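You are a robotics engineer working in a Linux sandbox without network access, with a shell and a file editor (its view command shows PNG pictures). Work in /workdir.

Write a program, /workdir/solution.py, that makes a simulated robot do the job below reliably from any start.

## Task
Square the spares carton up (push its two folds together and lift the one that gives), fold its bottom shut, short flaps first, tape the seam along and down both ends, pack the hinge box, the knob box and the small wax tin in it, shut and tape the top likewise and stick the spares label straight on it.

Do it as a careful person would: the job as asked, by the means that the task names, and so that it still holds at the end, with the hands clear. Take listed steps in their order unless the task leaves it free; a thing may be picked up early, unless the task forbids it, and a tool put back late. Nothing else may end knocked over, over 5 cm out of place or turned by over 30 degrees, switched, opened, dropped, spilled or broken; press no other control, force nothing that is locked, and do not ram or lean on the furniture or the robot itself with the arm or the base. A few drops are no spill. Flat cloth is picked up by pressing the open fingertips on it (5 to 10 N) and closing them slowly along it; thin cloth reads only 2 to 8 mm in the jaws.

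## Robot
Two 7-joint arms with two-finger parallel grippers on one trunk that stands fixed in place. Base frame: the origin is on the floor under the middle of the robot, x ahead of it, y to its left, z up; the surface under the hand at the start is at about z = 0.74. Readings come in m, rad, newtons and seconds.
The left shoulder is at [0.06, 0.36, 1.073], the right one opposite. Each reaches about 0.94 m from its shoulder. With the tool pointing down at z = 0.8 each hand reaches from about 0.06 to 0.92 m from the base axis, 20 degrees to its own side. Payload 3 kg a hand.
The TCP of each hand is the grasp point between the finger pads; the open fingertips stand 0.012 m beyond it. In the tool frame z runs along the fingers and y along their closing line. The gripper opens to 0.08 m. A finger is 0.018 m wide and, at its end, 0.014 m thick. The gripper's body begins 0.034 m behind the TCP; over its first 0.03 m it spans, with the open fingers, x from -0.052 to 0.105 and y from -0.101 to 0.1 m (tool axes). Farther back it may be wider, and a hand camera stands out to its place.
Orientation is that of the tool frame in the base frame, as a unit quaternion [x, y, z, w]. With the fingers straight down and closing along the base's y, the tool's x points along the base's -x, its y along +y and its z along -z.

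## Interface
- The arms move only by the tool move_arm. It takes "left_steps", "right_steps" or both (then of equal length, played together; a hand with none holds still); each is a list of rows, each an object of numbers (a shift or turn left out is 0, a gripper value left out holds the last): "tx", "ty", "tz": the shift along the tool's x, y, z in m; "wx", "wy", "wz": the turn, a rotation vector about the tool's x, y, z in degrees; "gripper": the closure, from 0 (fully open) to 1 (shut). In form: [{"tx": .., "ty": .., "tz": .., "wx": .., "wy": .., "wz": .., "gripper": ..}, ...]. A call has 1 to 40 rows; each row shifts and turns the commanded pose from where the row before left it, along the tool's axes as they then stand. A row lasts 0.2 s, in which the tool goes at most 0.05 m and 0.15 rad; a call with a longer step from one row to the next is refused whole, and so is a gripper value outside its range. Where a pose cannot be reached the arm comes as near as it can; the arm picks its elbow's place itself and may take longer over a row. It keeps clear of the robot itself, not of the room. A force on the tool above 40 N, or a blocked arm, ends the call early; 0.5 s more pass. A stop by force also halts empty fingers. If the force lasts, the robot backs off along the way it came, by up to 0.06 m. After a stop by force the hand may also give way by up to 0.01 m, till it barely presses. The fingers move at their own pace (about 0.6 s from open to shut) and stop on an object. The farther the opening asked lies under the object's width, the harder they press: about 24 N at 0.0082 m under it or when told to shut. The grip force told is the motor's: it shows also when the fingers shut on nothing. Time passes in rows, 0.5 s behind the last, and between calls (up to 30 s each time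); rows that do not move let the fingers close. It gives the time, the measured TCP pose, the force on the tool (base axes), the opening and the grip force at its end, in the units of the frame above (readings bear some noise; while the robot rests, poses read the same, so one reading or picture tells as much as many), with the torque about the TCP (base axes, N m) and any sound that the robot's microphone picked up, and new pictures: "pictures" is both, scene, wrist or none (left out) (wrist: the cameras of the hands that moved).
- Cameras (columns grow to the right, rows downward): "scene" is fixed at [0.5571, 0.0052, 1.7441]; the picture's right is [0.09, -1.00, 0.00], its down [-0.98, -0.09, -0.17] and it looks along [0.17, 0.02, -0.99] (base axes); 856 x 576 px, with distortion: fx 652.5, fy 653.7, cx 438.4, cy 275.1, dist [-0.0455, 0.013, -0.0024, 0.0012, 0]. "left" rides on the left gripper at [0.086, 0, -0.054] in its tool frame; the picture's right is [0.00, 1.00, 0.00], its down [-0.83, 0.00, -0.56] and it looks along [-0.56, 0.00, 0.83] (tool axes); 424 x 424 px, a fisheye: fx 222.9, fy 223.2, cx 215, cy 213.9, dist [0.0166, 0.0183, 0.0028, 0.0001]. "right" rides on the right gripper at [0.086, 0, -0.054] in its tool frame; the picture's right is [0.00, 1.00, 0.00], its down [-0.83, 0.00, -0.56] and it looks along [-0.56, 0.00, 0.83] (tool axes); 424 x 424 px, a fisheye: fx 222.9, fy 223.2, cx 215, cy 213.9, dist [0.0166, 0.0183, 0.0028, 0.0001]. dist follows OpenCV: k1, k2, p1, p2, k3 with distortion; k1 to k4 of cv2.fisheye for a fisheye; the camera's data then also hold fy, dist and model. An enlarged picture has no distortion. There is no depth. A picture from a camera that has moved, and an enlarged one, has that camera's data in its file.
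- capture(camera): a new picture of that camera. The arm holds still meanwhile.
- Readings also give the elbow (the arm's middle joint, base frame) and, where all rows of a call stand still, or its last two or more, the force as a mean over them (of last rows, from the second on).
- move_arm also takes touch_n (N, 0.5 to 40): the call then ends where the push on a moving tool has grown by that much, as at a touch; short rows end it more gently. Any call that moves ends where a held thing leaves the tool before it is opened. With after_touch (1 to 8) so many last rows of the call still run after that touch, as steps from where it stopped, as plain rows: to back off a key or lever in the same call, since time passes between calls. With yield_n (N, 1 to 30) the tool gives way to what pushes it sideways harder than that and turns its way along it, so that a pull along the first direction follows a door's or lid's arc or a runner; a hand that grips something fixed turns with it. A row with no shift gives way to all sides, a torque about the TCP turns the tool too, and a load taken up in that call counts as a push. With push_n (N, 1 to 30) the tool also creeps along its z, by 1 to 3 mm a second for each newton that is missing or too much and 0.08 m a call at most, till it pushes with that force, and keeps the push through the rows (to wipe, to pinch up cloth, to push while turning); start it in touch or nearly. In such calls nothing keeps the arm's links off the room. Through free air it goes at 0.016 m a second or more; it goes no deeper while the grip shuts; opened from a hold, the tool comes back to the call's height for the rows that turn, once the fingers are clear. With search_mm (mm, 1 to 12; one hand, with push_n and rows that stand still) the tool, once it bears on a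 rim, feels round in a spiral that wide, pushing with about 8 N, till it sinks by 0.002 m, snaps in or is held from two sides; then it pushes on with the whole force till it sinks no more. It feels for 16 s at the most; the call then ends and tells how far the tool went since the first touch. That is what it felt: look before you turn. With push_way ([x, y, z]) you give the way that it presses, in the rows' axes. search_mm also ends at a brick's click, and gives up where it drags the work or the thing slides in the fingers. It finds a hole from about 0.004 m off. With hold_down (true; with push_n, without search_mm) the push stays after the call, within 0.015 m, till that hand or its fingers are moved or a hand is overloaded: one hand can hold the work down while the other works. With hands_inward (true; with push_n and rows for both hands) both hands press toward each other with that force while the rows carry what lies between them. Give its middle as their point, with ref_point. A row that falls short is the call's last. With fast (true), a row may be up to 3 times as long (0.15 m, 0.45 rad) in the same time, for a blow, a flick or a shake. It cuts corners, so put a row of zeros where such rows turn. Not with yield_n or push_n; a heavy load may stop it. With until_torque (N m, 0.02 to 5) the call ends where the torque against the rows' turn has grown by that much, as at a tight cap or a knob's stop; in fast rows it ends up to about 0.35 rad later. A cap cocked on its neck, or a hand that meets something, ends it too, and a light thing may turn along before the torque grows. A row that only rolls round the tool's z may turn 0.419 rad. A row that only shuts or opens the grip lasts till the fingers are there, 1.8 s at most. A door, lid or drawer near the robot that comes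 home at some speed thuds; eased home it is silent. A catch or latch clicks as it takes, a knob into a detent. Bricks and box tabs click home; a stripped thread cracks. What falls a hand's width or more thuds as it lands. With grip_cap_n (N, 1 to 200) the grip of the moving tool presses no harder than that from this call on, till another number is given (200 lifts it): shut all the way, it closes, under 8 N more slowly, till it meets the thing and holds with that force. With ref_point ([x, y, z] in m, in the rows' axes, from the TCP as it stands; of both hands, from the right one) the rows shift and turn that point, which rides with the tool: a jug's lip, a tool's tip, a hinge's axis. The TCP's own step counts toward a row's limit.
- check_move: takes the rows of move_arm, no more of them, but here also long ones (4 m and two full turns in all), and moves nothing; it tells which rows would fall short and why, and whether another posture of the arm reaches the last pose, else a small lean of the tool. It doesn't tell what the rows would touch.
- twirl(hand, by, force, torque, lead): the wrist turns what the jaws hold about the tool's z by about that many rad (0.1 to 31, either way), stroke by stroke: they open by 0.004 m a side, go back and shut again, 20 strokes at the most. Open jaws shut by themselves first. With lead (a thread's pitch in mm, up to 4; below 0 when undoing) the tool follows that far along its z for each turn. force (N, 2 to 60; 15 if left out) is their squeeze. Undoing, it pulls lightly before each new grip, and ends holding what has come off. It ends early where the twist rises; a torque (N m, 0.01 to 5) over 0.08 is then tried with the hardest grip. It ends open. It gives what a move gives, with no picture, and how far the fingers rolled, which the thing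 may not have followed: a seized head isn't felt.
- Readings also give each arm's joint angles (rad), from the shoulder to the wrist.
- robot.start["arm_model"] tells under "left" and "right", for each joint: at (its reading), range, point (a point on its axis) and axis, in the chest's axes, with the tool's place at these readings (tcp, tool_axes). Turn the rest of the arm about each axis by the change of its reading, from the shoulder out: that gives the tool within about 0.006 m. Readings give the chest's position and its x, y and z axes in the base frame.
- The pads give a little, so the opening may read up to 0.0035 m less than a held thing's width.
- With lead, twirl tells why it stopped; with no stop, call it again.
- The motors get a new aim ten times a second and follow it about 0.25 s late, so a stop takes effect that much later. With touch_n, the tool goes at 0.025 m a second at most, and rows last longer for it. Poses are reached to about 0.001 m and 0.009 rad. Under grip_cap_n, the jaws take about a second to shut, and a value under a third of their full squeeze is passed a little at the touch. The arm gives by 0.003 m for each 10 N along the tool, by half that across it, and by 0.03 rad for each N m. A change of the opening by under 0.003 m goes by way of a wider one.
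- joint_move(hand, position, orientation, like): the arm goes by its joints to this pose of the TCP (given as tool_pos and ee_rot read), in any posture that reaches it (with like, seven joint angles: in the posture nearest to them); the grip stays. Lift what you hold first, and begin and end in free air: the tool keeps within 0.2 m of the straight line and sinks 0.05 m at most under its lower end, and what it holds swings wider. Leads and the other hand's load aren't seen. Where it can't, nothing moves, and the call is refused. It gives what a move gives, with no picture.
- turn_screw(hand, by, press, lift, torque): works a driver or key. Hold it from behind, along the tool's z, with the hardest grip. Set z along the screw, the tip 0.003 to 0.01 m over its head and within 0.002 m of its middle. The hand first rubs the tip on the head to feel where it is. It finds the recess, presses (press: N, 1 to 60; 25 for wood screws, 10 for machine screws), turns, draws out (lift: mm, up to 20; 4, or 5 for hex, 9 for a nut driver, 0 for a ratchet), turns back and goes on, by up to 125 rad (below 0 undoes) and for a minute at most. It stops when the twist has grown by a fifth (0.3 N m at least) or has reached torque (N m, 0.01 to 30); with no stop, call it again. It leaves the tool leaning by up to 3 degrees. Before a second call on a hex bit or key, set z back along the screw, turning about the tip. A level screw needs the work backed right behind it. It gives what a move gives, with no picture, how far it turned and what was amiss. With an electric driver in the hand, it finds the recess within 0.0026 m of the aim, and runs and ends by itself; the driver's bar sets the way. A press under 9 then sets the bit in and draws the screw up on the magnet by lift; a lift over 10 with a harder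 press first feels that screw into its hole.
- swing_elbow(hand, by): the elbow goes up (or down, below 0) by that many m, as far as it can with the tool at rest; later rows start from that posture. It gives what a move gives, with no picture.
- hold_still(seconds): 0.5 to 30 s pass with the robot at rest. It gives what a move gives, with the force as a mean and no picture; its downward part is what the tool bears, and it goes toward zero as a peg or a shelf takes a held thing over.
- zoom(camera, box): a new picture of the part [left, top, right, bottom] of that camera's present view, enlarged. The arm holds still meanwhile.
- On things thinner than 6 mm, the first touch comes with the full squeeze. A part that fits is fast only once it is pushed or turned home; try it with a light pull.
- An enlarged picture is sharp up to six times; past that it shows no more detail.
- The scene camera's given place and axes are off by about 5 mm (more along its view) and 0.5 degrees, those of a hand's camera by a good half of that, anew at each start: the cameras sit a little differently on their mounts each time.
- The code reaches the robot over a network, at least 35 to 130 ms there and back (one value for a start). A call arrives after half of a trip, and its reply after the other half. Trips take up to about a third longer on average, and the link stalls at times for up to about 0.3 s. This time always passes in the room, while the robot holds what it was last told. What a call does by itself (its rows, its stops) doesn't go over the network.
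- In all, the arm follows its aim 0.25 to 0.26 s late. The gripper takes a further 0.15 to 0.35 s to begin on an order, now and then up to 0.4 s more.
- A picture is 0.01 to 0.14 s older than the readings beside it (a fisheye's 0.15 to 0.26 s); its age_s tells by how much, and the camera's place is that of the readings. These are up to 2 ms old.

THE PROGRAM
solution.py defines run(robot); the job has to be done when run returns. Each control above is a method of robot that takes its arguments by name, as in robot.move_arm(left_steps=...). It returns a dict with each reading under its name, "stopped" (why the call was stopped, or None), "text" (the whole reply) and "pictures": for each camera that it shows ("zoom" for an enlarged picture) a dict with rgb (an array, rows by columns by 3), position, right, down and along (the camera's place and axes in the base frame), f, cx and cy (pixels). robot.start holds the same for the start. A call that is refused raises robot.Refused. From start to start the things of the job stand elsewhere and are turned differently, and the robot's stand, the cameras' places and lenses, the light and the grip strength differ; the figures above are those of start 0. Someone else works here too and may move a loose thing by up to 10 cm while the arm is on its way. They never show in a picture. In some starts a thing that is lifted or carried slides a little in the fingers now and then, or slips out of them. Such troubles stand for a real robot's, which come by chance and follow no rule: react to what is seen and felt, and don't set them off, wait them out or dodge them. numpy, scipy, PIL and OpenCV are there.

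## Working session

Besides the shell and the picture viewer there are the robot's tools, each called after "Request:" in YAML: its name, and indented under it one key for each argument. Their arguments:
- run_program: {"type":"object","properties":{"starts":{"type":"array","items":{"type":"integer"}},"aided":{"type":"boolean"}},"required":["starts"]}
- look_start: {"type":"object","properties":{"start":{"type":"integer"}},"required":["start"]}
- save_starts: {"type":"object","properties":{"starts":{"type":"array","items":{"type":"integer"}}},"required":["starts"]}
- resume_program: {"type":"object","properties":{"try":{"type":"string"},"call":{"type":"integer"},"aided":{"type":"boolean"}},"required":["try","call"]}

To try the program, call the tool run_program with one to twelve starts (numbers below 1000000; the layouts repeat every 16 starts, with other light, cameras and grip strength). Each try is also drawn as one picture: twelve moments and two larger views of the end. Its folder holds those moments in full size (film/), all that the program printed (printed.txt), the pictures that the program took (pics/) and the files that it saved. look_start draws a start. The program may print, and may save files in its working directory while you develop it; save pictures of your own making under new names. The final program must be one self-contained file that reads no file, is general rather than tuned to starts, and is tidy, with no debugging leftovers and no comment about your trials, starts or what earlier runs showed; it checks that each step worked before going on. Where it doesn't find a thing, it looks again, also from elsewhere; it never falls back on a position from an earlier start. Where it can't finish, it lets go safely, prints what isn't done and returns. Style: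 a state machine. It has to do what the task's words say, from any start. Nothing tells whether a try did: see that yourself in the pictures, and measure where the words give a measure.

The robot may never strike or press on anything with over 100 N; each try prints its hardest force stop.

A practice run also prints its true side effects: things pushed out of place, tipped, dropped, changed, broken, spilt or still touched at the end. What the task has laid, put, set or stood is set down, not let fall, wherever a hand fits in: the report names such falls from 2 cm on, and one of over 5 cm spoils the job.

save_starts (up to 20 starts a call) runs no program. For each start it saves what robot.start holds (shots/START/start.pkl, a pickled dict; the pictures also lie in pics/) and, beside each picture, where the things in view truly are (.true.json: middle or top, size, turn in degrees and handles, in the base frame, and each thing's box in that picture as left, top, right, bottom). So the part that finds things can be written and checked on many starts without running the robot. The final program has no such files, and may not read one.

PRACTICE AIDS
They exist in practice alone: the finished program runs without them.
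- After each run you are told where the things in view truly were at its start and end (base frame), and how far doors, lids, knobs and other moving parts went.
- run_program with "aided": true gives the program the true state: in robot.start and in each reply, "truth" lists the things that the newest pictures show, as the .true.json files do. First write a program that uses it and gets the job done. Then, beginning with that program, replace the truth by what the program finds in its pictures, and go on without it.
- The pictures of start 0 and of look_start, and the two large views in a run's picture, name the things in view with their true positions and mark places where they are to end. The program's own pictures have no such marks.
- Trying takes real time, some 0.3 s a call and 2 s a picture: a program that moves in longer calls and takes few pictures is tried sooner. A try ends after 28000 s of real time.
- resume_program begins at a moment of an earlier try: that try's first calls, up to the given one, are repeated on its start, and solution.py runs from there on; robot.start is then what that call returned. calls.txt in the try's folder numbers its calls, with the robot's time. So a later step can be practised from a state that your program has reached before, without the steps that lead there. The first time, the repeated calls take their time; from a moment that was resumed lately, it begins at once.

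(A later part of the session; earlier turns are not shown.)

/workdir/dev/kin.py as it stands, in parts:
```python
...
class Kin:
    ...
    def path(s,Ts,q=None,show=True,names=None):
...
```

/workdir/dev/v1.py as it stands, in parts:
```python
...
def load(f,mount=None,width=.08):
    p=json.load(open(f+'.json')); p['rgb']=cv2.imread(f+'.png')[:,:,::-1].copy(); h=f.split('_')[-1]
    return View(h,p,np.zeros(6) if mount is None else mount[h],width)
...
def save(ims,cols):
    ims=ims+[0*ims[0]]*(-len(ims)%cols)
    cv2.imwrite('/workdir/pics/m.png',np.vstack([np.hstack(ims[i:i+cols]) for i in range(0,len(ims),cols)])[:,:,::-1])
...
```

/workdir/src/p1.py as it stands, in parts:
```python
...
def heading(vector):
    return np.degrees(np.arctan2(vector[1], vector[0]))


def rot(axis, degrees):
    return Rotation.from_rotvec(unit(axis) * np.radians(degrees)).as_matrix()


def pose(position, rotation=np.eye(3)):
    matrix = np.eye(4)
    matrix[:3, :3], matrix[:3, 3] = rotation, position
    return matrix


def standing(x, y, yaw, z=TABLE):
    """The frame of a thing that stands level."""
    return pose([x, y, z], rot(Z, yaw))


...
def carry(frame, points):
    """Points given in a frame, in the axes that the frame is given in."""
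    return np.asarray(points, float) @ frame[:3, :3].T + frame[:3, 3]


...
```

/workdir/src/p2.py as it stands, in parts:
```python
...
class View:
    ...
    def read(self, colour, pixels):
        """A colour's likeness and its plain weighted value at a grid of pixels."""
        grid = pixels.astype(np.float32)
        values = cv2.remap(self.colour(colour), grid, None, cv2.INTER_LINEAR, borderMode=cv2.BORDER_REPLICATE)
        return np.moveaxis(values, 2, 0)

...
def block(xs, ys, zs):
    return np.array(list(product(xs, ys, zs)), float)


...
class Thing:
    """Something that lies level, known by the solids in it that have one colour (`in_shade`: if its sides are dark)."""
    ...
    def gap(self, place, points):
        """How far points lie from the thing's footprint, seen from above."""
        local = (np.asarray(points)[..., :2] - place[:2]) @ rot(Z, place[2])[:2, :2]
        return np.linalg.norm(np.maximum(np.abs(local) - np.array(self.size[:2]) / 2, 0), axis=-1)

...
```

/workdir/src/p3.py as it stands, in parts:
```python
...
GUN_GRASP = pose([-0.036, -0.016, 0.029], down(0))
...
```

```bash
cd /workdir; cat dev/kin.py dev/k6.py | head -90; cat > dev/jt.py <<'E'
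import sys,pickle,numpy as np
np.set_printoptions(precision=2,suppress=True,linewidth=200)
J=pickle.load(open(f'/workdir/runs/{sys.argv[1]}/joints.pkl','rb')); h=sys.argv[4] if sys.argv[4:] else 'right'; p=None
for n,t,r in J:
    q=np.array(r[h+'_joint angles'])
    if int(sys.argv[2])<=n<=int(sys.argv[3]) and (p is None or abs(q-p).max()>.08): print(n,q,'tcp',np.array(r[h+'_tool_pos']),'el',np.array(r[h+'_elbow'])); p=q
E
python3 dev/jt.py 042_start226 110 142; echo; python3 dev/jt.py 042_start226 255 288
```

```text
import pickle,numpy as np
from lib import *
_st=pickle.load(open('/workdir/shots/0/start.pkl','rb'))
def K(a): return np.array([[0,-a[2],a[1]],[a[2],0,-a[0]],[-a[1],a[0],0]])
class Kin:
    def __init__(s,h,st=_st):
        m=st['arm_model'][h]; s.at=np.array(m['at']); s.lo,s.hi=np.array(m['range']).T
        s.P=np.array(m['point'])+st['chest position']; s.A=np.array([unit(a) for a in m['axis']])
        s.T=pose(np.array(m['tcp'])+st['chest position'],Rot.from_matrix(np.array(m['tool_axes']).T).as_matrix())
        s.K=[K(a) for a in s.A]; s.K2=[k@k for k in s.K]
    def fk(s,q):
        R=np.eye(3); t=np.zeros(3); P=[];A=[]
        for i in range(7):
            P.append(R@s.P[i]+t); A.append(R@s.A[i]); d=q[i]-s.at[i]
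            Ri=np.eye(3)+np.sin(d)*s.K[i]+(1-np.cos(d))*s.K2[i]
            t=t+R@(s.P[i]-Ri@s.P[i]); R=R@Ri
        return pose(t,R)@s.T,np.array(P),np.array(A)
    def ik(s,T,q,it=60,null=.25):
        q=np.array(q,float); mid=(s.lo+s.hi)/2; half=(s.hi-s.lo)/2
        for i in range(it):
            F,P,A=s.fk(q); e=np.r_[T[:3,3]-F[:3,3],.3*rv(T[:3,:3]@F[:3,:3].T)]
            J=np.vstack([np.cross(A,F[:3,3]-P).T,.3*A.T]); Ji=J.T@inv(J@J.T+1e-4*np.eye(6))
            g=-((q-mid)/half)**5*null*(i<it-6)
            dq=Ji@e+(np.eye(7)-Ji@J)@g; dq*=min(1,.3/(np.abs(dq).max()+1e-9)); q=np.clip(q+dq,s.lo,s.hi)
        return q,np.linalg.norm(e)
    def margin(s,q): return np.minimum(q-s.lo,s.hi-q)
    def path(s,Ts,q=None,show=True,names=None):
        q=s.at if q is None else q; prev=s.fk(q)[0]; worst=9; err=0
        for k,T in enumerate(Ts):
            n=int(nsteps(prev,T,.05,.2))+1; em=0
            for j in range(n): q,e=s.ik(blend(prev,T,(j+1)/n),q,14); em=max(em,e)
            q,e=s.ik(T,q,25); prev=T; m=s.margin(q); worst=min(worst,m.min()); err=max(err,e)
            if show: print(names[k] if names else k,T[:3,3].round(2),'q',q.round(2),'m%.2f j%d e%.3f/%.3f'%(m.min(),m.argmin()+1,e,em),'elbow',s.fk(q)[1][3].round(2))
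        return q,worst,err
import sys; sys.path.insert(0,'/workdir/dev')
from kin import Kin
exec(''.join(open(f'/workdir/src/p{i}.py').read() for i in (1,2,3)))
np.set_printoptions(precision=2,suppress=True,linewidth=170)
KL,KR=Kin('left'),Kin('right')
def follow(K,q,Ts):
    prev=K.fk(q)[0]; ey=0; j6=9
    for T in Ts:
        s,t=between(prev,T); n=int(max(np.linalg.norm(s)/.01,np.linalg.norm(t)/.03))+1
        for j in range(n):
            q,e=K.ik(blend(prev,T,(j+1)/n),q,3,null=0); ey=max(ey,abs(K.fk(q)[1][3][1])); j6=min(j6,abs(q[5]))
        prev=T
    return q,ey,j6
def upright(K,T,q):
    q=np.array(q)
    for i in range(12):
        q[0]+=q[2]*np.cos(q[1])*.7; q[2]*=.3; q,e=K.ik(T,q,10,null=0)
    return q
if __name__=='__main__':
  for cy,post in ((-.047,'upright'),(-.047,'inverted'),(.04,'upright'),(.09,'upright')):
    c=Carton(post,.64,cy,0)
    astride=lambda h:c.frame @ touching([-0.035, 0, c.top + h], rot(Y, -20) @ down(0), across=FINGER_HALF_WIDTH)
    beside=lambda h,l=42:c.frame @ touching([0, 0.06, c.top + h], rot(X, -l) @ down(-90), across=FINGER_HALF_WIDTH)
    q0=upright(KL,astride(0),[.54,.6,.11,1.86,-.62,.46,1.16]); print(cy,post,q0)
    up=shifted(astride(0),[-.01,0,.05]); tail=[shifted(beside(.05),[-.04,.03,0]),beside(.02),beside(0)]
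    for nm,mid in (('now',[]),('vert',[pose(up[:3,3]+[0,.04,0],down(-45))]),('vert2',[pose(up[:3,3]+[0,.02,0],down(0)),pose(up[:3,3]+[0,.05,0],down(-90))]),('back',[pose(up[:3,3]+[0,.04,0],rot(Y,15)@down(-45))])):
        q,ey,j6=follow(KL,q0,[up,*mid,*tail]); print('  ',nm,q,'ey %.2f j6 %.2f'%(ey,j6))
    print('   up',upright(KL,beside(0),q))
110 [ 0.21  0.43 -0.2   1.99  0.13  0.73 -1.72] tcp [ 0.67 -0.35  0.89] el [ 0.26 -0.33  1.33]
112 [ 0.18  0.6  -0.16  1.97  0.15  0.58 -1.75] tcp [ 0.67 -0.35  0.8 ] el [ 0.31 -0.33  1.28]
116 [ 0.18  0.42 -0.14  1.74  1.65  1.57  0.3 ] tcp [ 0.7  -0.11  1.14] el [ 0.26 -0.34  1.33]
117 [ 0.36  0.77 -0.06  1.19  1.74  1.3   1.19] tcp [0.77 0.06 1.14] el [ 0.33 -0.26  1.24]
119 [ 0.32  1.2  -0.02  0.69  1.69  1.29  1.28] tcp [0.82 0.07 1.04] el [ 0.37 -0.26  1.11]
120 [0.31 1.03 0.   0.96 1.7  1.29 1.15] tcp [0.8  0.06 1.04] el [ 0.36 -0.26  1.16]
122 [0.31 0.94 0.01 1.   1.68 1.29 1.21] tcp [0.8  0.06 1.1 ] el [ 0.35 -0.27  1.19]
123 [0.31 0.61 0.06 1.49 1.72 1.26 0.94] tcp [0.71 0.07 1.12] el [ 0.29 -0.28  1.28]
128 [ 0.45  0.01  0.18  2.57  2.11  1.25 -0.71] tcp [0.38 0.06 1.03] el [ 0.13 -0.31  1.38]
130 [ 0.45  0.14  0.2   2.6   2.15  1.31 -0.84] tcp [0.37 0.06 0.97] el [ 0.16 -0.29  1.37]
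131 [ 0.42  0.09  0.18  2.52  2.08  1.27 -0.4 ] tcp [0.4  0.06 1.01] el [ 0.15 -0.3   1.38]
132 [ 0.4   0.09  0.17  2.46  2.04  1.26 -0.17] tcp [0.43 0.06 1.03] el [ 0.16 -0.3   1.38]
133 [ 0.43  0.01  0.2   2.57  2.1   1.26 -0.21] tcp [0.39 0.06 1.03] el [ 0.13 -0.31  1.39]
134 [ 0.43 -0.23  0.2   2.5   2.03  1.14  0.16] tcp [0.4  0.06 1.15] el [ 0.06 -0.34  1.4 ]
135 [ 0.2  -0.14 -0.06  2.44  1.66  1.47  0.04] tcp [ 0.5  -0.1   1.14] el [ 0.1  -0.36  1.4 ]
136 [ 0.2   0.05 -0.01  2.12  0.    0.98  0.19] tcp [ 0.6  -0.25  1.03] el [ 0.16 -0.34  1.38]
137 [ 0.04  0.61 -0.03  1.98  0.04  0.56 -1.66] tcp [ 0.67 -0.35  0.79] el [ 0.31 -0.35  1.28]
140 [ 0.03  0.48 -0.01  1.99  0.02  0.67 -1.66] tcp [ 0.67 -0.35  0.86] el [ 0.28 -0.36  1.31]
141 [ 0.22 -0.21  0.22  2.16  0.42  0.84 -0.84] tcp [ 0.55 -0.09  1.18] el [ 0.07 -0.34  1.4 ]

255 [ 0.16  0.42 -0.15  2.    0.09  0.73 -1.7 ] tcp [ 0.67 -0.35  0.89] el [ 0.26 -0.34  1.33]
257 [ 0.13  0.59 -0.11  1.99  0.11  0.56 -1.73] tcp [ 0.67 -0.35  0.8 ] el [ 0.3  -0.34  1.29]
261 [ 0.09  0.54 -0.03  1.74  1.62  1.55  0.17] tcp [ 0.7  -0.11  1.06] el [ 0.29 -0.34  1.3 ]
262 [0.3  0.88 0.05 1.19 1.69 1.27 1.07] tcp [0.77 0.07 1.06] el [ 0.34 -0.27  1.21]
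264 [0.31 1.44 0.01 0.44 1.66 1.27 1.27] tcp [0.82 0.07 0.97] el [ 0.37 -0.26  1.04]
265 [ 0.46  1.46 -0.52  0.56  2.19  1.4   1.3 ] tcp [0.82 0.06 0.93] el [ 0.36 -0.25  1.04]
266 [ 0.55  1.2  -0.49  0.94  2.13  1.48  1.13] tcp [0.8  0.07 0.97] el [ 0.35 -0.23  1.12]
268 [ 0.75  0.83 -0.57  1.49  2.09  1.53  0.86] tcp [0.72 0.06 1.03] el [ 0.29 -0.2   1.24]
273 [ 1.18  0.3  -0.56  2.53  2.21  1.49 -0.82] tcp [0.39 0.06 0.94] el [ 0.16 -0.23  1.35]
275 [ 1.18  0.47 -0.52  2.52  2.29  1.62 -0.92] tcp [0.37 0.06 0.89] el [ 0.18 -0.18  1.32]
276 [ 1.2   0.42 -0.48  2.61  2.33  1.6  -0.97] tcp [0.33 0.06 0.89] el [ 0.17 -0.19  1.33]
277 [ 1.12 -0.05 -0.5   2.51  2.06  1.18 -0.02] tcp [0.41 0.06 1.07] el [ 0.12 -0.33  1.39]
278 [ 0.84  0.05 -0.71  2.44  1.69  1.53 -0.14] tcp [ 0.5  -0.1   1.07] el [ 0.15 -0.34  1.39]
279 [ 1.09  0.08 -0.91  2.12  0.07  0.98  0.14] tcp [ 0.6  -0.25  1.03] el [ 0.15 -0.32  1.38]
280 [ 0.51  0.69 -0.49  1.96  0.55  0.62 -2.01] tcp [ 0.67 -0.35  0.79] el [ 0.3  -0.27  1.27]
283 [ 0.57  0.56 -0.56  1.98  0.45  0.72 -1.95] tcp [ 0.67 -0.35  0.86] el [ 0.27 -0.28  1.3 ]
284 [ 0.89 -0.17 -0.41  2.25  0.29  0.67 -0.78] tcp [ 0.55 -0.09  1.12] el [ 0.1  -0.36  1.4 ]
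287 [ 0.55 -0.16 -0.09  2.25  0.38  0.68 -0.84] tcp [ 0.55 -0.09  1.12] el [ 0.09 -0.35  1.4 ]
```

```bash
cd /workdir; ls runs/042_start226/ runs/042_start226/pics | head -80 | tr '\n' ' '; ls pics | tr '\n' ' '; cat dev/mt.py
```

```text
runs/042_start226/: calls.txt film film.png joints.pkl log.txt pics printed.txt solution.py states.txt truth.pkl  runs/042_start226/pics: 000_left.json 000_left.png 000_right.json 000_right.png 000_scene.json 000_scene.png 002_left.json 002_left.png 002_right.json 002_right.png 006_left.json 006_left.png 006_right.json 006_right.png 009_left.json 009_left.png 009_right.json 009_right.png 015_left.json 015_left.png 025_left.json 025_left.png 029_left.json 029_left.png 043_left.json 043_left.png 043_right.json 043_right.png 052_left.json 052_left.png 052_right.json 052_right.png 070_left.json 070_left.png 070_right.json 070_right.png 082_left.json 082_left.png 082_right.json 082_right.png 090_left.json 090_left.png 090_right.json 090_right.png 102_left.json 102_left.png 102_right.json 102_right.png 109_left.json 109_left.png 109_right.json 109_right.png 119_left.json 119_left.png 119_right.json 119_right.png 130_left.json 130_left.png 130_right.json 130_right.png 141_right.json 141_right.png 177_left.json 177_left.png 177_right.json 177_right.png 191_left.json all0.png all1.png lay.png m.png import sys,glob,os
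from PIL import Image,ImageDraw
# mt.py cols width globs...
cols,w=int(sys.argv[1]),int(sys.argv[2]); fs=[f for g in sys.argv[3:] for f in sorted(glob.glob('/workdir/'+g)) if not os.path.basename(f).startswith('000') or '000' in g]
ims=[Image.open(f).convert('RGB') for f in fs]
ims=[i.resize((w,int(i.height*w/i.width)),Image.LANCZOS) for i in ims]
rows=[ims[i:i+cols] for i in range(0,len(ims),cols)]
W=Image.new('RGB',(w*min(cols,len(ims)),sum(max(i.height for i in r) for r in rows))); y=k=0
for r in rows:
    for j,i in enumerate(r):
        ImageDraw.Draw(i).text((3,3),fs[k].split('/')[3][-8:]+' '+os.path.basename(fs[k])[:-4],fill=(255,255,0)); k+=1; W.paste(i,(j*w,y))
    y+=max(i.height for i in r)
W.save('/workdir/pics/m.png'); print(len(fs),W.size)
```

```bash
cd /workdir; python3 dev/mt.py 2 640 runs/042_start226/pics/141_right.png runs/042_start226/pics/177_*.png runs/042_start226/pics/029_left.png
```

```text
4 (1280, 1280)
```

View /workdir/pics/m.png

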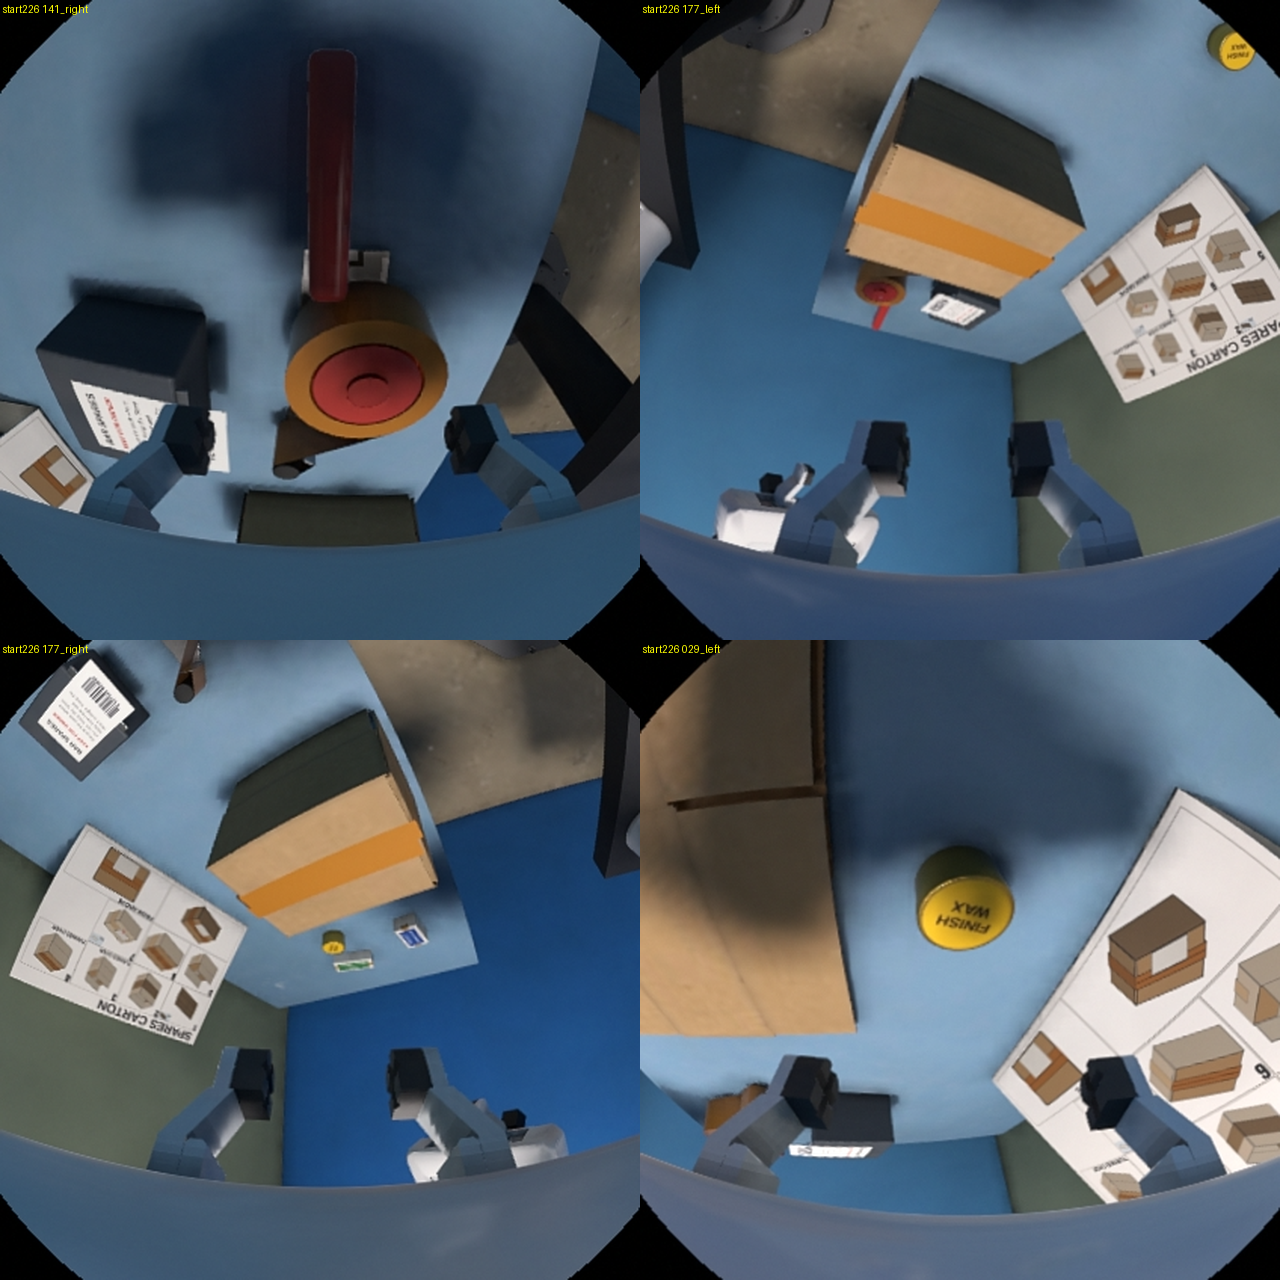

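```bash
cd /workdir; ls runs/*/pics/*zoom*.png | head -40 | tr '\n' ' '; python3 - <<'E'
from PIL import Image
import json
t=json.load(open('/workdir/shots/0/pics/000_scene.true.json')) if __import__('os').path.exists('/workdir/shots/0/pics/000_scene.true.json') else None
print([x for x in (t if isinstance(t,list) else t.get('things',t)) if 'gun' in x['name']] if t else None)
E
```

```text
runs/002_start6/pics/001_zoom.png runs/002_start6/pics/002_zoom.png runs/002_start6/pics/003_zoom.png runs/002_start6/pics/004_zoom.png runs/002_start6/pics/005_zoom.png runs/002_start6/pics/006_zoom.png runs/003_start3/pics/002_zoom.png runs/003_start3/pics/004_zoom.png runs/003_start3/pics/007_zoom.png runs/003_start3/pics/009_zoom.png runs/003_start3/pics/012_zoom.png runs/003_start3/pics/014_zoom.png runs/008_start3/pics/022_zoom.png runs/008_start3/pics/030_zoom.png runs/008_start3/pics/034_zoom.png runs/008_start3/pics/037_zoom.png runs/008_start3/pics/041_zoom.png runs/008_start3/pics/045_zoom.png runs/008_start3/pics/048_zoom.png runs/009_start3/pics/027_zoom.png runs/009_start3/pics/036_zoom.png runs/009_start3/pics/045_zoom.png runs/009_start3/pics/054_zoom.png runs/023_start3/pics/123_zoom.png runs/023_start3/pics/125_zoom.png runs/023_start3/pics/128_zoom.png runs/023_start3/pics/131_zoom.png runs/023_start3/pics/138_zoom.png runs/023_start3/pics/140_zoom.png runs/023_start3/pics/144_zoom.png runs/023_start3/pics/150_zoom.png runs/024_start3/pics/135_zoom.png runs/024_start3/pics/146_zoom.png runs/025_start3/pics/146_zoom.png runs/025_start3/pics/156_zoom.png runs/027_start3/pics/016_zoom.png runs/027_start7/pics/017_zoom.png [{'name': 'red tape gun', 'centre': [0.639, -0.333, 0.769], 'size': [0.307, 0.125, 0.058], 'yaw': 92.0, 'tilt': 0, 'foot_top_z': [0.74, 0.798], 'handles':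 [[0.66, -0.426, 0.769]], 'box': [557, 302, 764, 354]}]
```

```bash
cd /workdir; python3 dev/mt.py 3 420 'runs/002_start6/pics/00[1-3]_zoom.png' 'runs/003_start3/pics/*_zoom.png' 'runs/023_start3/pics/1[34]*_zoom.png'
```

```text
13 (1260, 1686)
```

View /workdir/pics/m.png

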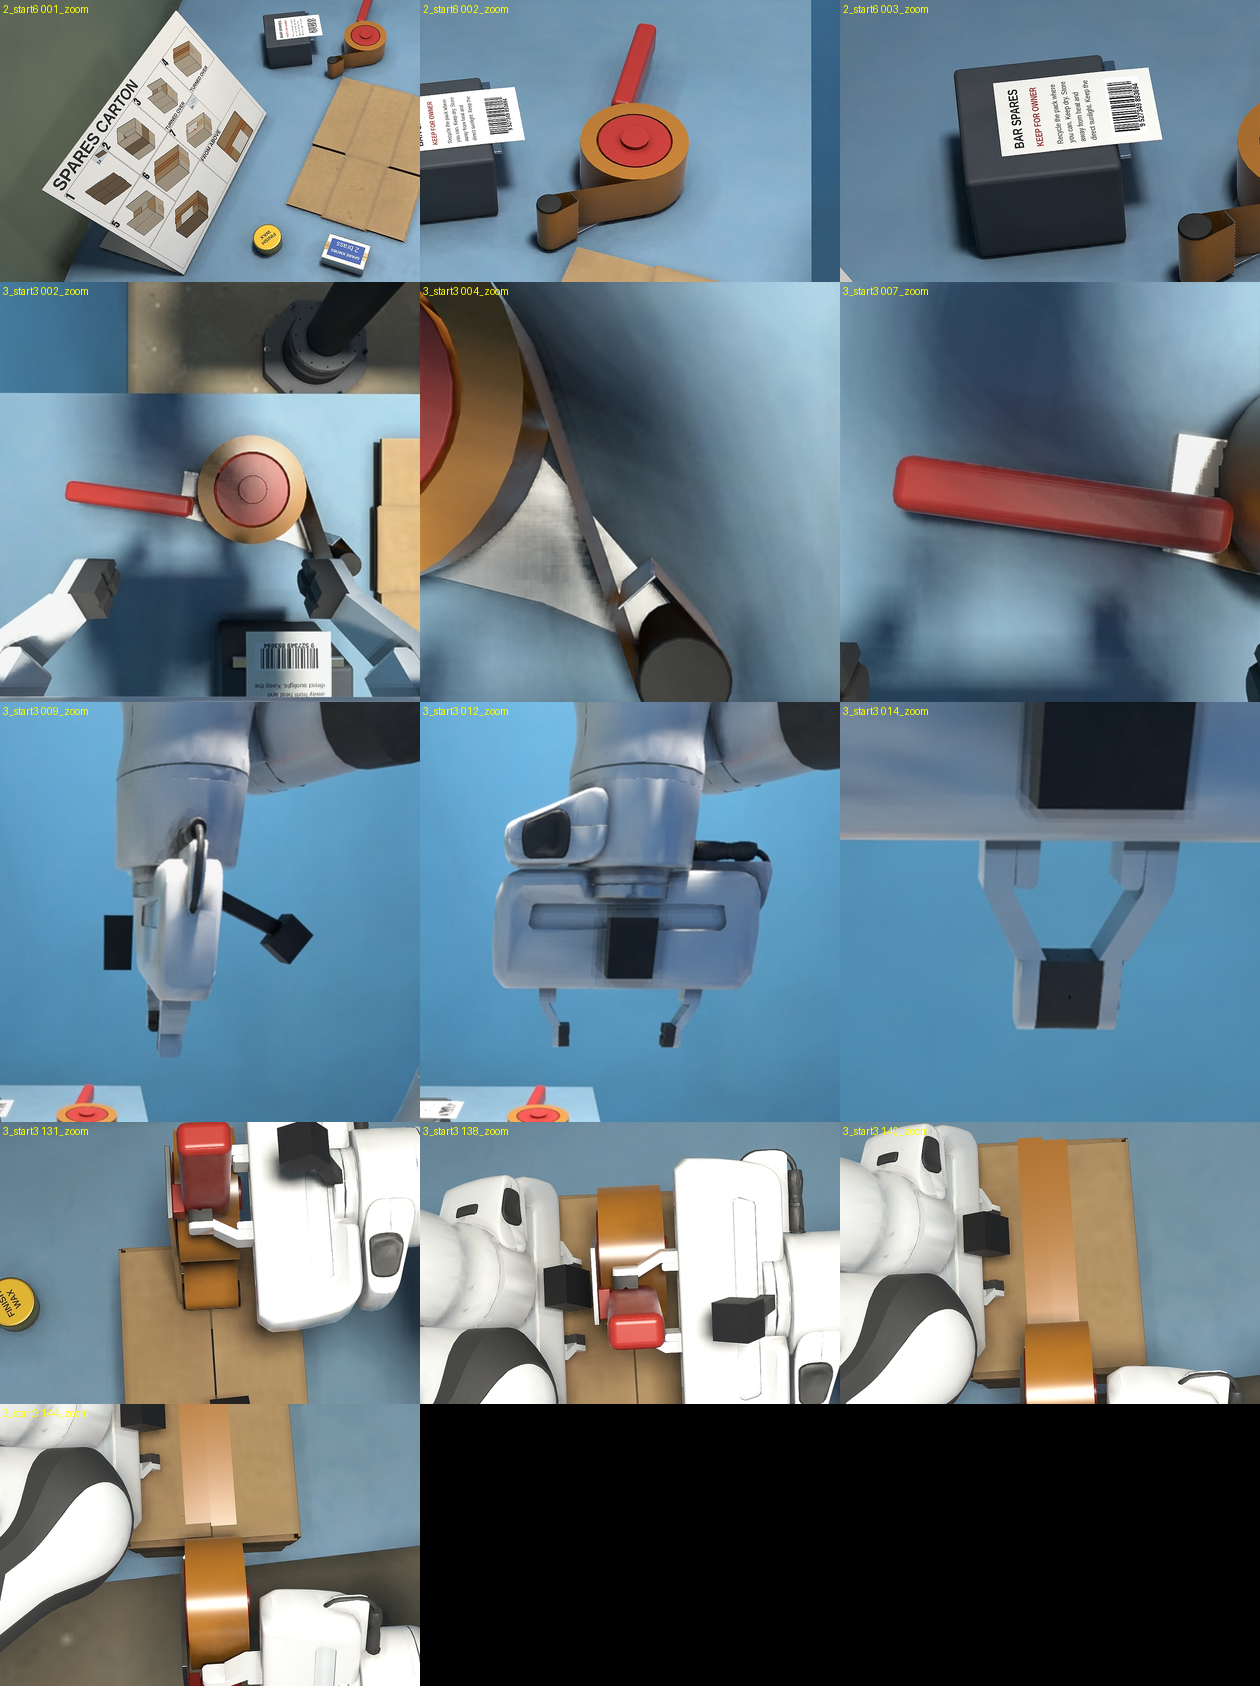

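```bash
cd /workdir; python3 dev/lg.py 042_start230 s; grep -n "STATE fetch_gun" runs/042_start230/log.txt | head; n=$(grep -m1 "STATE fetch_gun" runs/042_start230/log.txt | awk '{print $5}'); python3 dev/lg.py 042_start230 $n $((n+34)) | grep -v "fit shaded\|fit green\|fit blue\|fit yellow" | cut -c1-170; cat runs/042_start230/printed.txt | tail -12 | cut -c1-200; ls runs/042_start230/pics/*right.png | tail -14 | tr '\n' ' '; ls runs/042_start226/pics/*right.png | sed 's/.*pics.//' | tr '\n' ' '
```

```text
survey@0 clear_space@6 clear_space@17 clear_space@28 place_flat@28 square_up@37 stand_up@51 fold_short_flaps@60 turn_lengthwise@65 spread_back_flap@75 fold_front_flap@80 fold_back_flap@89 hold_shut@97 fetch_gun@105 
   112 t265 fetch_gun:1240 R[.761 -.421 .867] f[-.7 .2 .4] w.0 STOP row 3 (right hand): the held thing left the tool; the commanded pose is now the measured

   SETBACK fetch_gun: Setback('the arm stopped in row 3 (right hand): the held thing left the tool; the commanded pose is now the measured one')
take_stock@114 hold_shut@118 fetch_gun@126 
   SETBACK fetch_gun: Setback('the fingers came down on something by the tape gun')
take_stock@132 hold_shut@137 fetch_gun@145 
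   SETBACK fetch_gun: Setback('the fingers came down on something by the tape gun')
take_stock@151 hold_shut@156 fetch_gun@164 
   SETBACK fetch_gun: Setback('the fingers came down on something by the tape gun')

170:STATE fetch_gun after call 105 t251 inverted
205:STATE fetch_gun after call 126 t293 inverted
236:STATE fetch_gun after call 145 t331 inverted
267:STATE fetch_gun after call 164 t369 inverted
105 t251 press<hold_shut:1207 L[.607 .001 .938] f[-1.4 .7 15.9] w30.7
STATE fetch_gun after call 105 t251 inverted
106 t255 views<close_in:775<pick_up:832 R[.763 -.424 .889] f[.2 .3 -.5] w79.8
fit red [.75 -.384 82.133 .74] score .60 from [.751 -.385 82.05]
fit red [.75 -.384 82.132 .74] score .60 from [.751 -.382 80.]
108 t258 pick_up:834<fetch_gun:1239 R[.762 -.421 .803] f[-.2 .5 0.] w43.6
109 t260 pick_up:835<fetch_gun:1239 R[.76 -.423 .77] f[0. .1 -.1] w43.6
110 t262 grip<pick_up:837<fetch_gun:1239 R[.76 -.423 .77] f[-.2 -.6 2.] w21.8 g24
111 t264 pick_up:842<fetch_gun:1239 R[.761 -.421 .832] f[.5 -1. .1] w23.0
112 t265 fetch_gun:1240 R[.761 -.421 .867] f[-.7 .2 .4] w.0 STOP row 3 (right hand): the held thing left the tool; the commanded pose is now the measured
SETBACK fetch_gun: Setback('the arm stopped in row 3 (right hand): the held thing left the tool; the commanded pose is now the measured one')
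113 t267 let_go L[.608 .001 1.067] f[.3 0. .2] w31.5
114 t270 let_go R[.761 -.422 1.069] f[-.2 .3 -.2] w.0
STATE take_stock after call 114 t270 inverted
115 t274 views<table_views<find:762 L[.608 .262 1.128] f[.4 -.3 -.4] w31.5 R[.609 -.261 1.127] f[-.8 -1.2 .9] w.0
fit red [.804 -.391 112.412 .74] score .89 from [.796 -.391 110.]
fit red [.901 -.546 291.836 .74] score .49 from [.885 -.542 290.]
117 t279 views<inspect:786<take_stock:1417 L[.55 .154 1.175] f[-.3 .1 -.3] w31.5 R[.549 -.147 1.177] f[0. -.5 .1] w.0
STATE hold_shut after call 118 t280 inverted
119 t283 hold_shut:1204 L[.607 -.002 1.004] f[.8 .2 -.3] w79.6
120 t285 hold_shut:1206 L[.606 -.002 .986] f[.1 .2 .7] w73.4
121 t286 hold_shut:1206 L[.606 -.001 .978] f[-.2 .3 1.2] w57.5
122 t288 hold_shut:1206 L[.607 -.002 .966] f[.5 -.1 2.9] w41.6
123 t289 hold_shut:1206 L[.607 -.003 .951] f[-.3 -.2 5.7] w30.6
124 t290 press<hold_shut:1207 L[.607 -.003 .938] f[-.7 .1 11.4] w30.0
125 t291 rest<press<hold_shut:1207 L[.607 -.003 .938] f[-1.2 .7 10.9] w30.0
126 t293 press<hold_shut:1207 L[.606 -.004 .938] f[-1.7 .3 15.] w30.0
STATE fetch_gun after call 126 t293 inverted
127 t297 views<close_in:775<pick_up:832 R[.832 -.419 .888] f[-.7 -.2 .1] w80.0
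fit red [.804 -.388 112.552 .74] score .73 from [.804 -.391 112.412]
129 t299 pick_up:834<fetch_gun:1239 R[.832 -.415 .803] f[.9 -.2 .2] w44.0
130 t301 pick_up:835<fetch_gun:1239 R[.833 -.414 .781] f[-.7 -.2 1.4] w44.0 TOUCH 5 (
SETBACK fetch_gun: Setback('the fingers came down on something by the tape gun')
131 t304 let_go L[.606 -.003 1.068] f[-.3 .6 -.1] w30.6
132 t308 let_go R[.833 -.415 1.069] f[.3 .5 .6] w44.0
STATE take_stock after call 132 t308 inverted
133 t312 views<table_views<find:762 L[.611 .26 1.127] f[-.9 0. -.2] w30.6 R[.609 -.261 1.128] f[.1 -.3 .2] w44.0
fit red [.804 -.391 112.359 .74] score .86 from [.804 -.388 112.552]
135 t316 views<inspect:786<take_stock:1417 L[.551 .147 1.175] f[.1 .7 -.6] w30.6 R[.55 -.153 1.176] f[-.7 -1. -.6] w44.0
137 t318 lift_elbow:240<inspect:789<take_stock:1417 JM [.4 -.4 0. 2.2 .1 .8 -.7] -> [.5 -.3 -.2 2.2 .3 .9 -.9]
STATE hold_shut after call 137 t318 inverted
138 t321 hold_shut:1204 L[.608 -.002 1.005] f[0. .7 -.8] w79.6
139 t323 hold_shut:1206 L[.606 -.001 .986] f[-.8 0. .2] w73.9

fetch_gun: the arm stopped in row 3 (right hand): the held thing left the tool; the commanded pose is now the measured one
fetch_gun: the fingers came down on something by the tape gun
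fetch_gun: the fingers came down on something by the tape gun
fetch_gun: the fingers came down on something by the tape gun
Not done: tape the bottom, pack the carton, fold the top shut, tape the top, stick the label on.
runs/042_start230/pics/097_right.png runs/042_start230/pics/104_right.png runs/042_start230/pics/115_right.png runs/042_start230/pics/125_right.png runs/042_start230/pics/136_right.png runs/042_start230/pics/146_right.png runs/042_start230/pics/149_right.png runs/042_start230/pics/160_right.png runs/042_start230/pics/167_right.png runs/042_start230/pics/169_right.png runs/042_start230/pics/181_right.png runs/042_start230/pics/188_right.png runs/042_start230/pics/190_right.png runs/042_start230/pics/202_right.png 000_right.png 002_right.png 006_right.png 009_right.png 043_right.png 052_right.png 070_right.png 082_right.png 090_right.png 102_right.png 109_right.png 119_right.png 130_right.png 141_right.png 177_right.png 191_right.png 196_right.png 217_right.png 235_right.png 249_right.png 258_right.png 263_right.png 272_right.png 282_right.png 292_right.png 302_right.png 333_right.png 340_right.png 342_right.png 352_right.png 385_right.png 390_right.png 393_right.png 403_right.png 436_right.png 442_right.png 444_right.png 454_right.png 485_right.png 
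```

```bash
cd /workdir; cat > dev/g1.py <<'E'
import json,glob,sys
exec(''.join(open(f'/workdir/src/p{i}.py').read() for i in (1,2,3)))
for s in range(16):
    T={}
    for f in glob.glob(f'/workdir/shots/{s}/pics/*.true.json'):
        t=json.load(open(f)); t=t if isinstance(t,list) else t.get('things',t)
        for x in t: T[x['name']]=x
    g=T['red tape gun']; fd=[v for k,v in T.items() if 'feeder' in k or 'dispenser' in k]
    if s==0: print(list(T)); print(fd)
    f=fd[0]; c=f.get('centre') or f.get('top')
    G=standing(*g['centre'][:2],g['yaw']); h=np.array(g['handles'][0])
    if (np.linalg.inv(G)@[*h,1])[0]>0: G=G@pose([0,0,0],rot(Z,180))
    body=carry(G@GUN_GRASP,block(np.linspace(-.035,.035,5),np.linspace(-.1,.1,21),[0]))
    F=Thing('f','',(),range(1),tuple(f['size']))
    print(s,'gun',np.round(G[:2,3],3),round(heading(G[:3,0])),'feeder',c,f['yaw'],f['size'],'gap %.3f'%F.gap(np.array([*c[:2],f['yaw'],0]),body).min())
E
python3 dev/g1.py; grep -ho " g[0-9]*$" runs/04[0-2]*/log.txt | sort | uniq -c | tr '\n' ' '; for r in runs/04[0-2]*; do echo -n "$r: "; grep "grip<pick_up\|grip:.*<pick_up" $r/log.txt | grep -o " g[0-9]*" | tr -d '\n'; echo; done
```

```text
['hinge box', 'spares carton inside', 'knob box', 'small wax tin', 'spares label', 'red tape gun', 'spares carton left bottom flap', 'spares carton back bottom flap', 'spares carton front bottom flap', 'spares carton back wall', 'spares carton left wall', 'spares carton back top flap', 'spares carton left top flap', 'label feeder', 'spares carton front top flap']
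[{'name': 'label feeder', 'centre': [0.854, -0.284, 0.777], 'size': [0.12, 0.118, 0.075], 'yaw': -80.0, 'tilt': 0, 'foot_top_z': [0.74, 0.815], 'box': [-36, 228, 24, 286]}]
0 gun [ 0.639 -0.333] 92 feeder [0.854, -0.284, 0.777] -80.0 [0.12, 0.118, 0.075] gap 0.047
      2  g18       3  g19       3  g20       3  g23      19  g24      12  g25      11  g26      12  g27       2  g28       2  g30       1  g31       7  g38      11  g39       1  g40      12  g41       1  g42 runs/040_start200:  g g38 g g38 g g38
runs/040_start208:  g g24 g g24 g g24 g g24
runs/040_start213:  g g39 g g39 g g39
runs/040_start219:  g g25
runs/041_start208:  g g24 g g24 g g24 g g24 g g24
runs/041_start213:  g g39 g g39 g g39 g g40
runs/041_start219:  g g24 g g25 g g25 g g25 g g25 g g25
runs/042_start226:  g g26 g g26 g g27 g g26 g g26 g g25 g g26 g g26 g g26
runs/042_start228:  g g41 g g41 g g41 g g41 g g41
runs/042_start230:  g g24 g g24 g g24
runs/042_start231:  g g27 g g27 g g27 g g27 g g27 g g27 g g27 g g27 g g28
runs/042_start234:  g g41 g g41 g g42 g g41Traceback (most recent call last):
  File "/workdir/dev/g1.py", line 10, in <module>
    f=fd[0]; c=f.get('centre') or f.get('top')
      ~~^^^
IndexError: list index out of range
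```

```bash
cd /workdir; python3 - <<'E'
from PIL import Image
import numpy as np
fs=['runs/042_start226/pics/%s.png'%n for n in ('272_left','272_right','282_left','282_right')]
ims=[]
for f in fs:
    a=np.asarray(Image.open(f).convert('RGB').crop((90,20,334,264)).resize((600,600),Image.LANCZOS))/255.
    ims.append((a**0.5*255).astype('uint8'))
Image.fromarray(np.vstack([np.hstack(ims[:2]),np.hstack(ims[2:])])).save('pics/m.png')
E
```

```text
(no output)
```

View /workdir/pics/m.png

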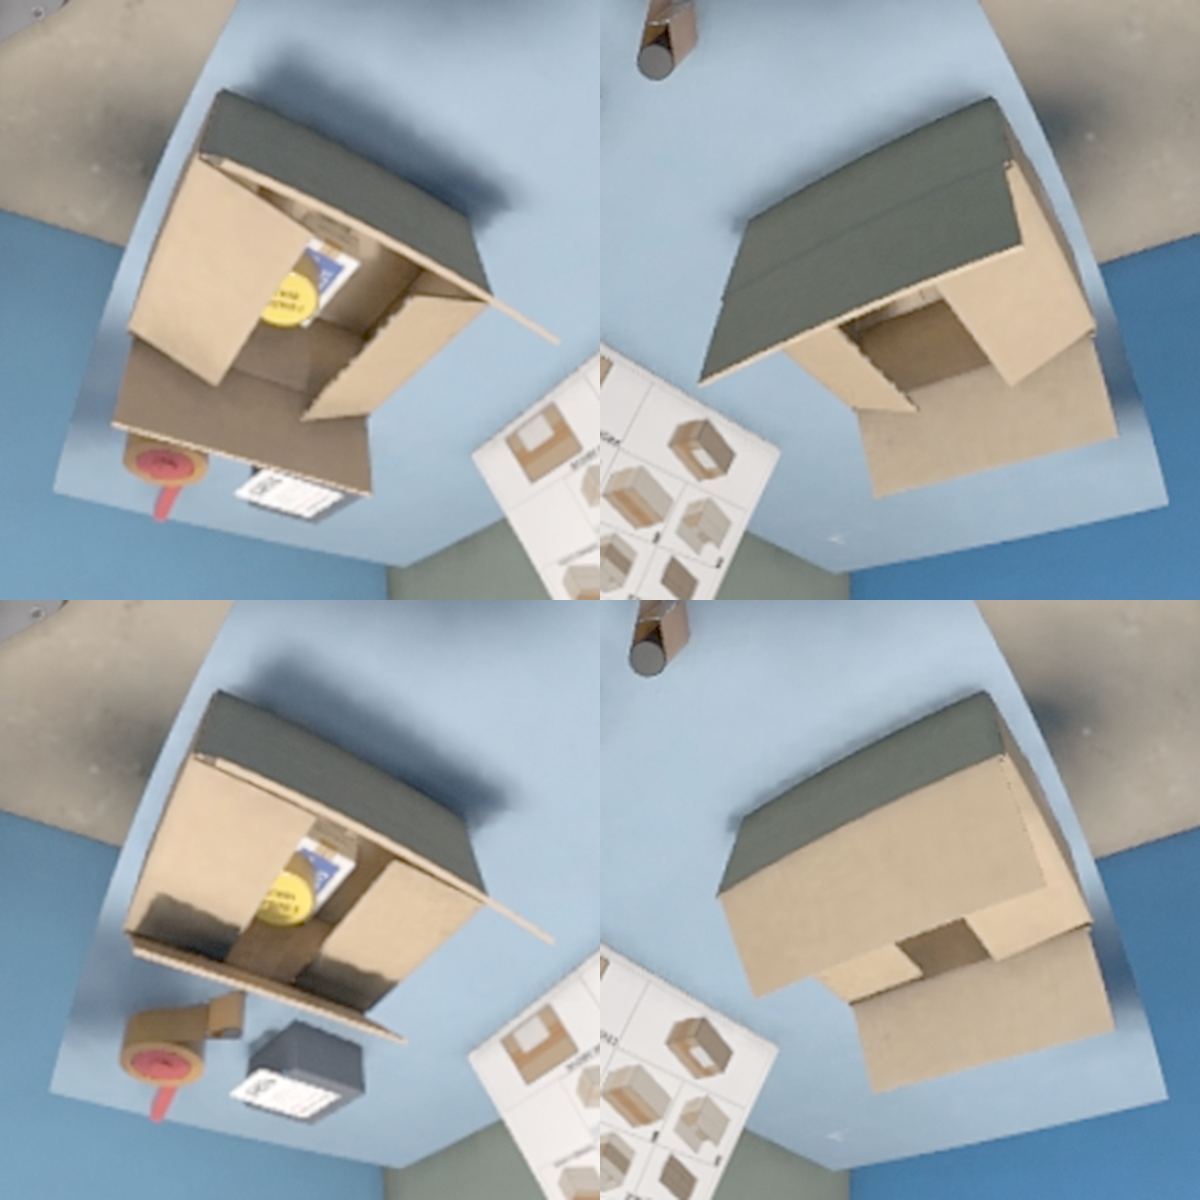

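```bash
cd /workdir; python3 - <<'E'
from PIL import Image
import numpy as np
fs=['runs/042_start226/pics/%s.png'%n for n in ('258_left','258_right')]
ims=[]
for f in fs:
    a=np.asarray(Image.open(f).convert('RGB').crop((110,10,314,214)).resize((600,600),Image.LANCZOS))/255.
    ims.append((a**0.5*255).astype('uint8'))
Image.fromarray(np.hstack(ims)).save('pics/m.png')
E
sed -i "s/    f=fd\[0\];/    if not fd: l=T['spares label']; fd=[dict(centre=np.round(carry(standing(*l['centre'][:2],l['yaw']),[0,.026,0]),3).tolist(),yaw=l['yaw'],size=[.12,.118,.075])]\n    f=fd[0];/" dev/g1.py; python3 dev/g1.py | tail -16
```

```text
0 gun [ 0.639 -0.333] 92 feeder [0.854, -0.284, 0.777] -80.0 [0.12, 0.118, 0.075] gap 0.047
1 gun [ 0.666 -0.535] 65 feeder [0.911, -0.469, 0.74] -94.0 [0.12, 0.118, 0.075] gap 0.098
2 gun [ 0.65  -0.315] 94 feeder [0.813, -0.24, 0.777] -95.0 [0.12, 0.118, 0.075] gap 0.012
3 gun [ 0.635 -0.466] 82 feeder [0.841, -0.4, 0.777] -90.0 [0.12, 0.118, 0.075] gap 0.040
4 gun [ 0.696 -0.385] 80 feeder [0.87, -0.286, 0.74] -99.0 [0.12, 0.118, 0.075] gap 0.068
5 gun [ 0.65  -0.374] 78 feeder [0.864, -0.273, 0.777] -113.0 [0.12, 0.118, 0.075] gap 0.095
6 gun [ 0.748 -0.384] 82 feeder [0.938, -0.328, 0.74] -75.0 [0.12, 0.118, 0.075] gap 0.033
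7 gun [ 0.612 -0.344] 82 feeder [0.847, -0.265, 0.777] -61.0 [0.12, 0.118, 0.075] gap 0.093
8 gun [ 0.707 -0.57 ] 98 feeder [0.9, -0.391, 0.74] -94.0 [0.12, 0.118, 0.075] gap 0.109
9 gun [ 0.635 -0.366] 82 feeder [0.841, -0.3, 0.777] -90.0 [0.12, 0.118, 0.075] gap 0.040
10 gun [ 0.619 -0.496] 79 feeder [0.81, -0.413, 0.777] -72.0 [0.12, 0.118, 0.075] gap 0.050
11 gun [ 0.635 -0.466] 82 feeder [0.841, -0.4, 0.777] -90.0 [0.12, 0.118, 0.075] gap 0.040
12 gun [ 0.635 -0.366] 82 feeder [0.841, -0.3, 0.777] -90.0 [0.12, 0.118, 0.075] gap 0.040
13 gun [ 0.663 -0.483] 89 feeder [0.838, -0.406, 0.74] -99.0 [0.12, 0.118, 0.075] gap 0.028
14 gun [ 0.714 -0.323] 79 feeder [0.913, -0.27, 0.777] -121.0 [0.12, 0.118, 0.075] gap 0.049
15 gun [ 0.728 -0.516] 100 feeder [0.901, -0.365, 0.777] -91.0 [0.12, 0.118, 0.075] gap 0.073
```

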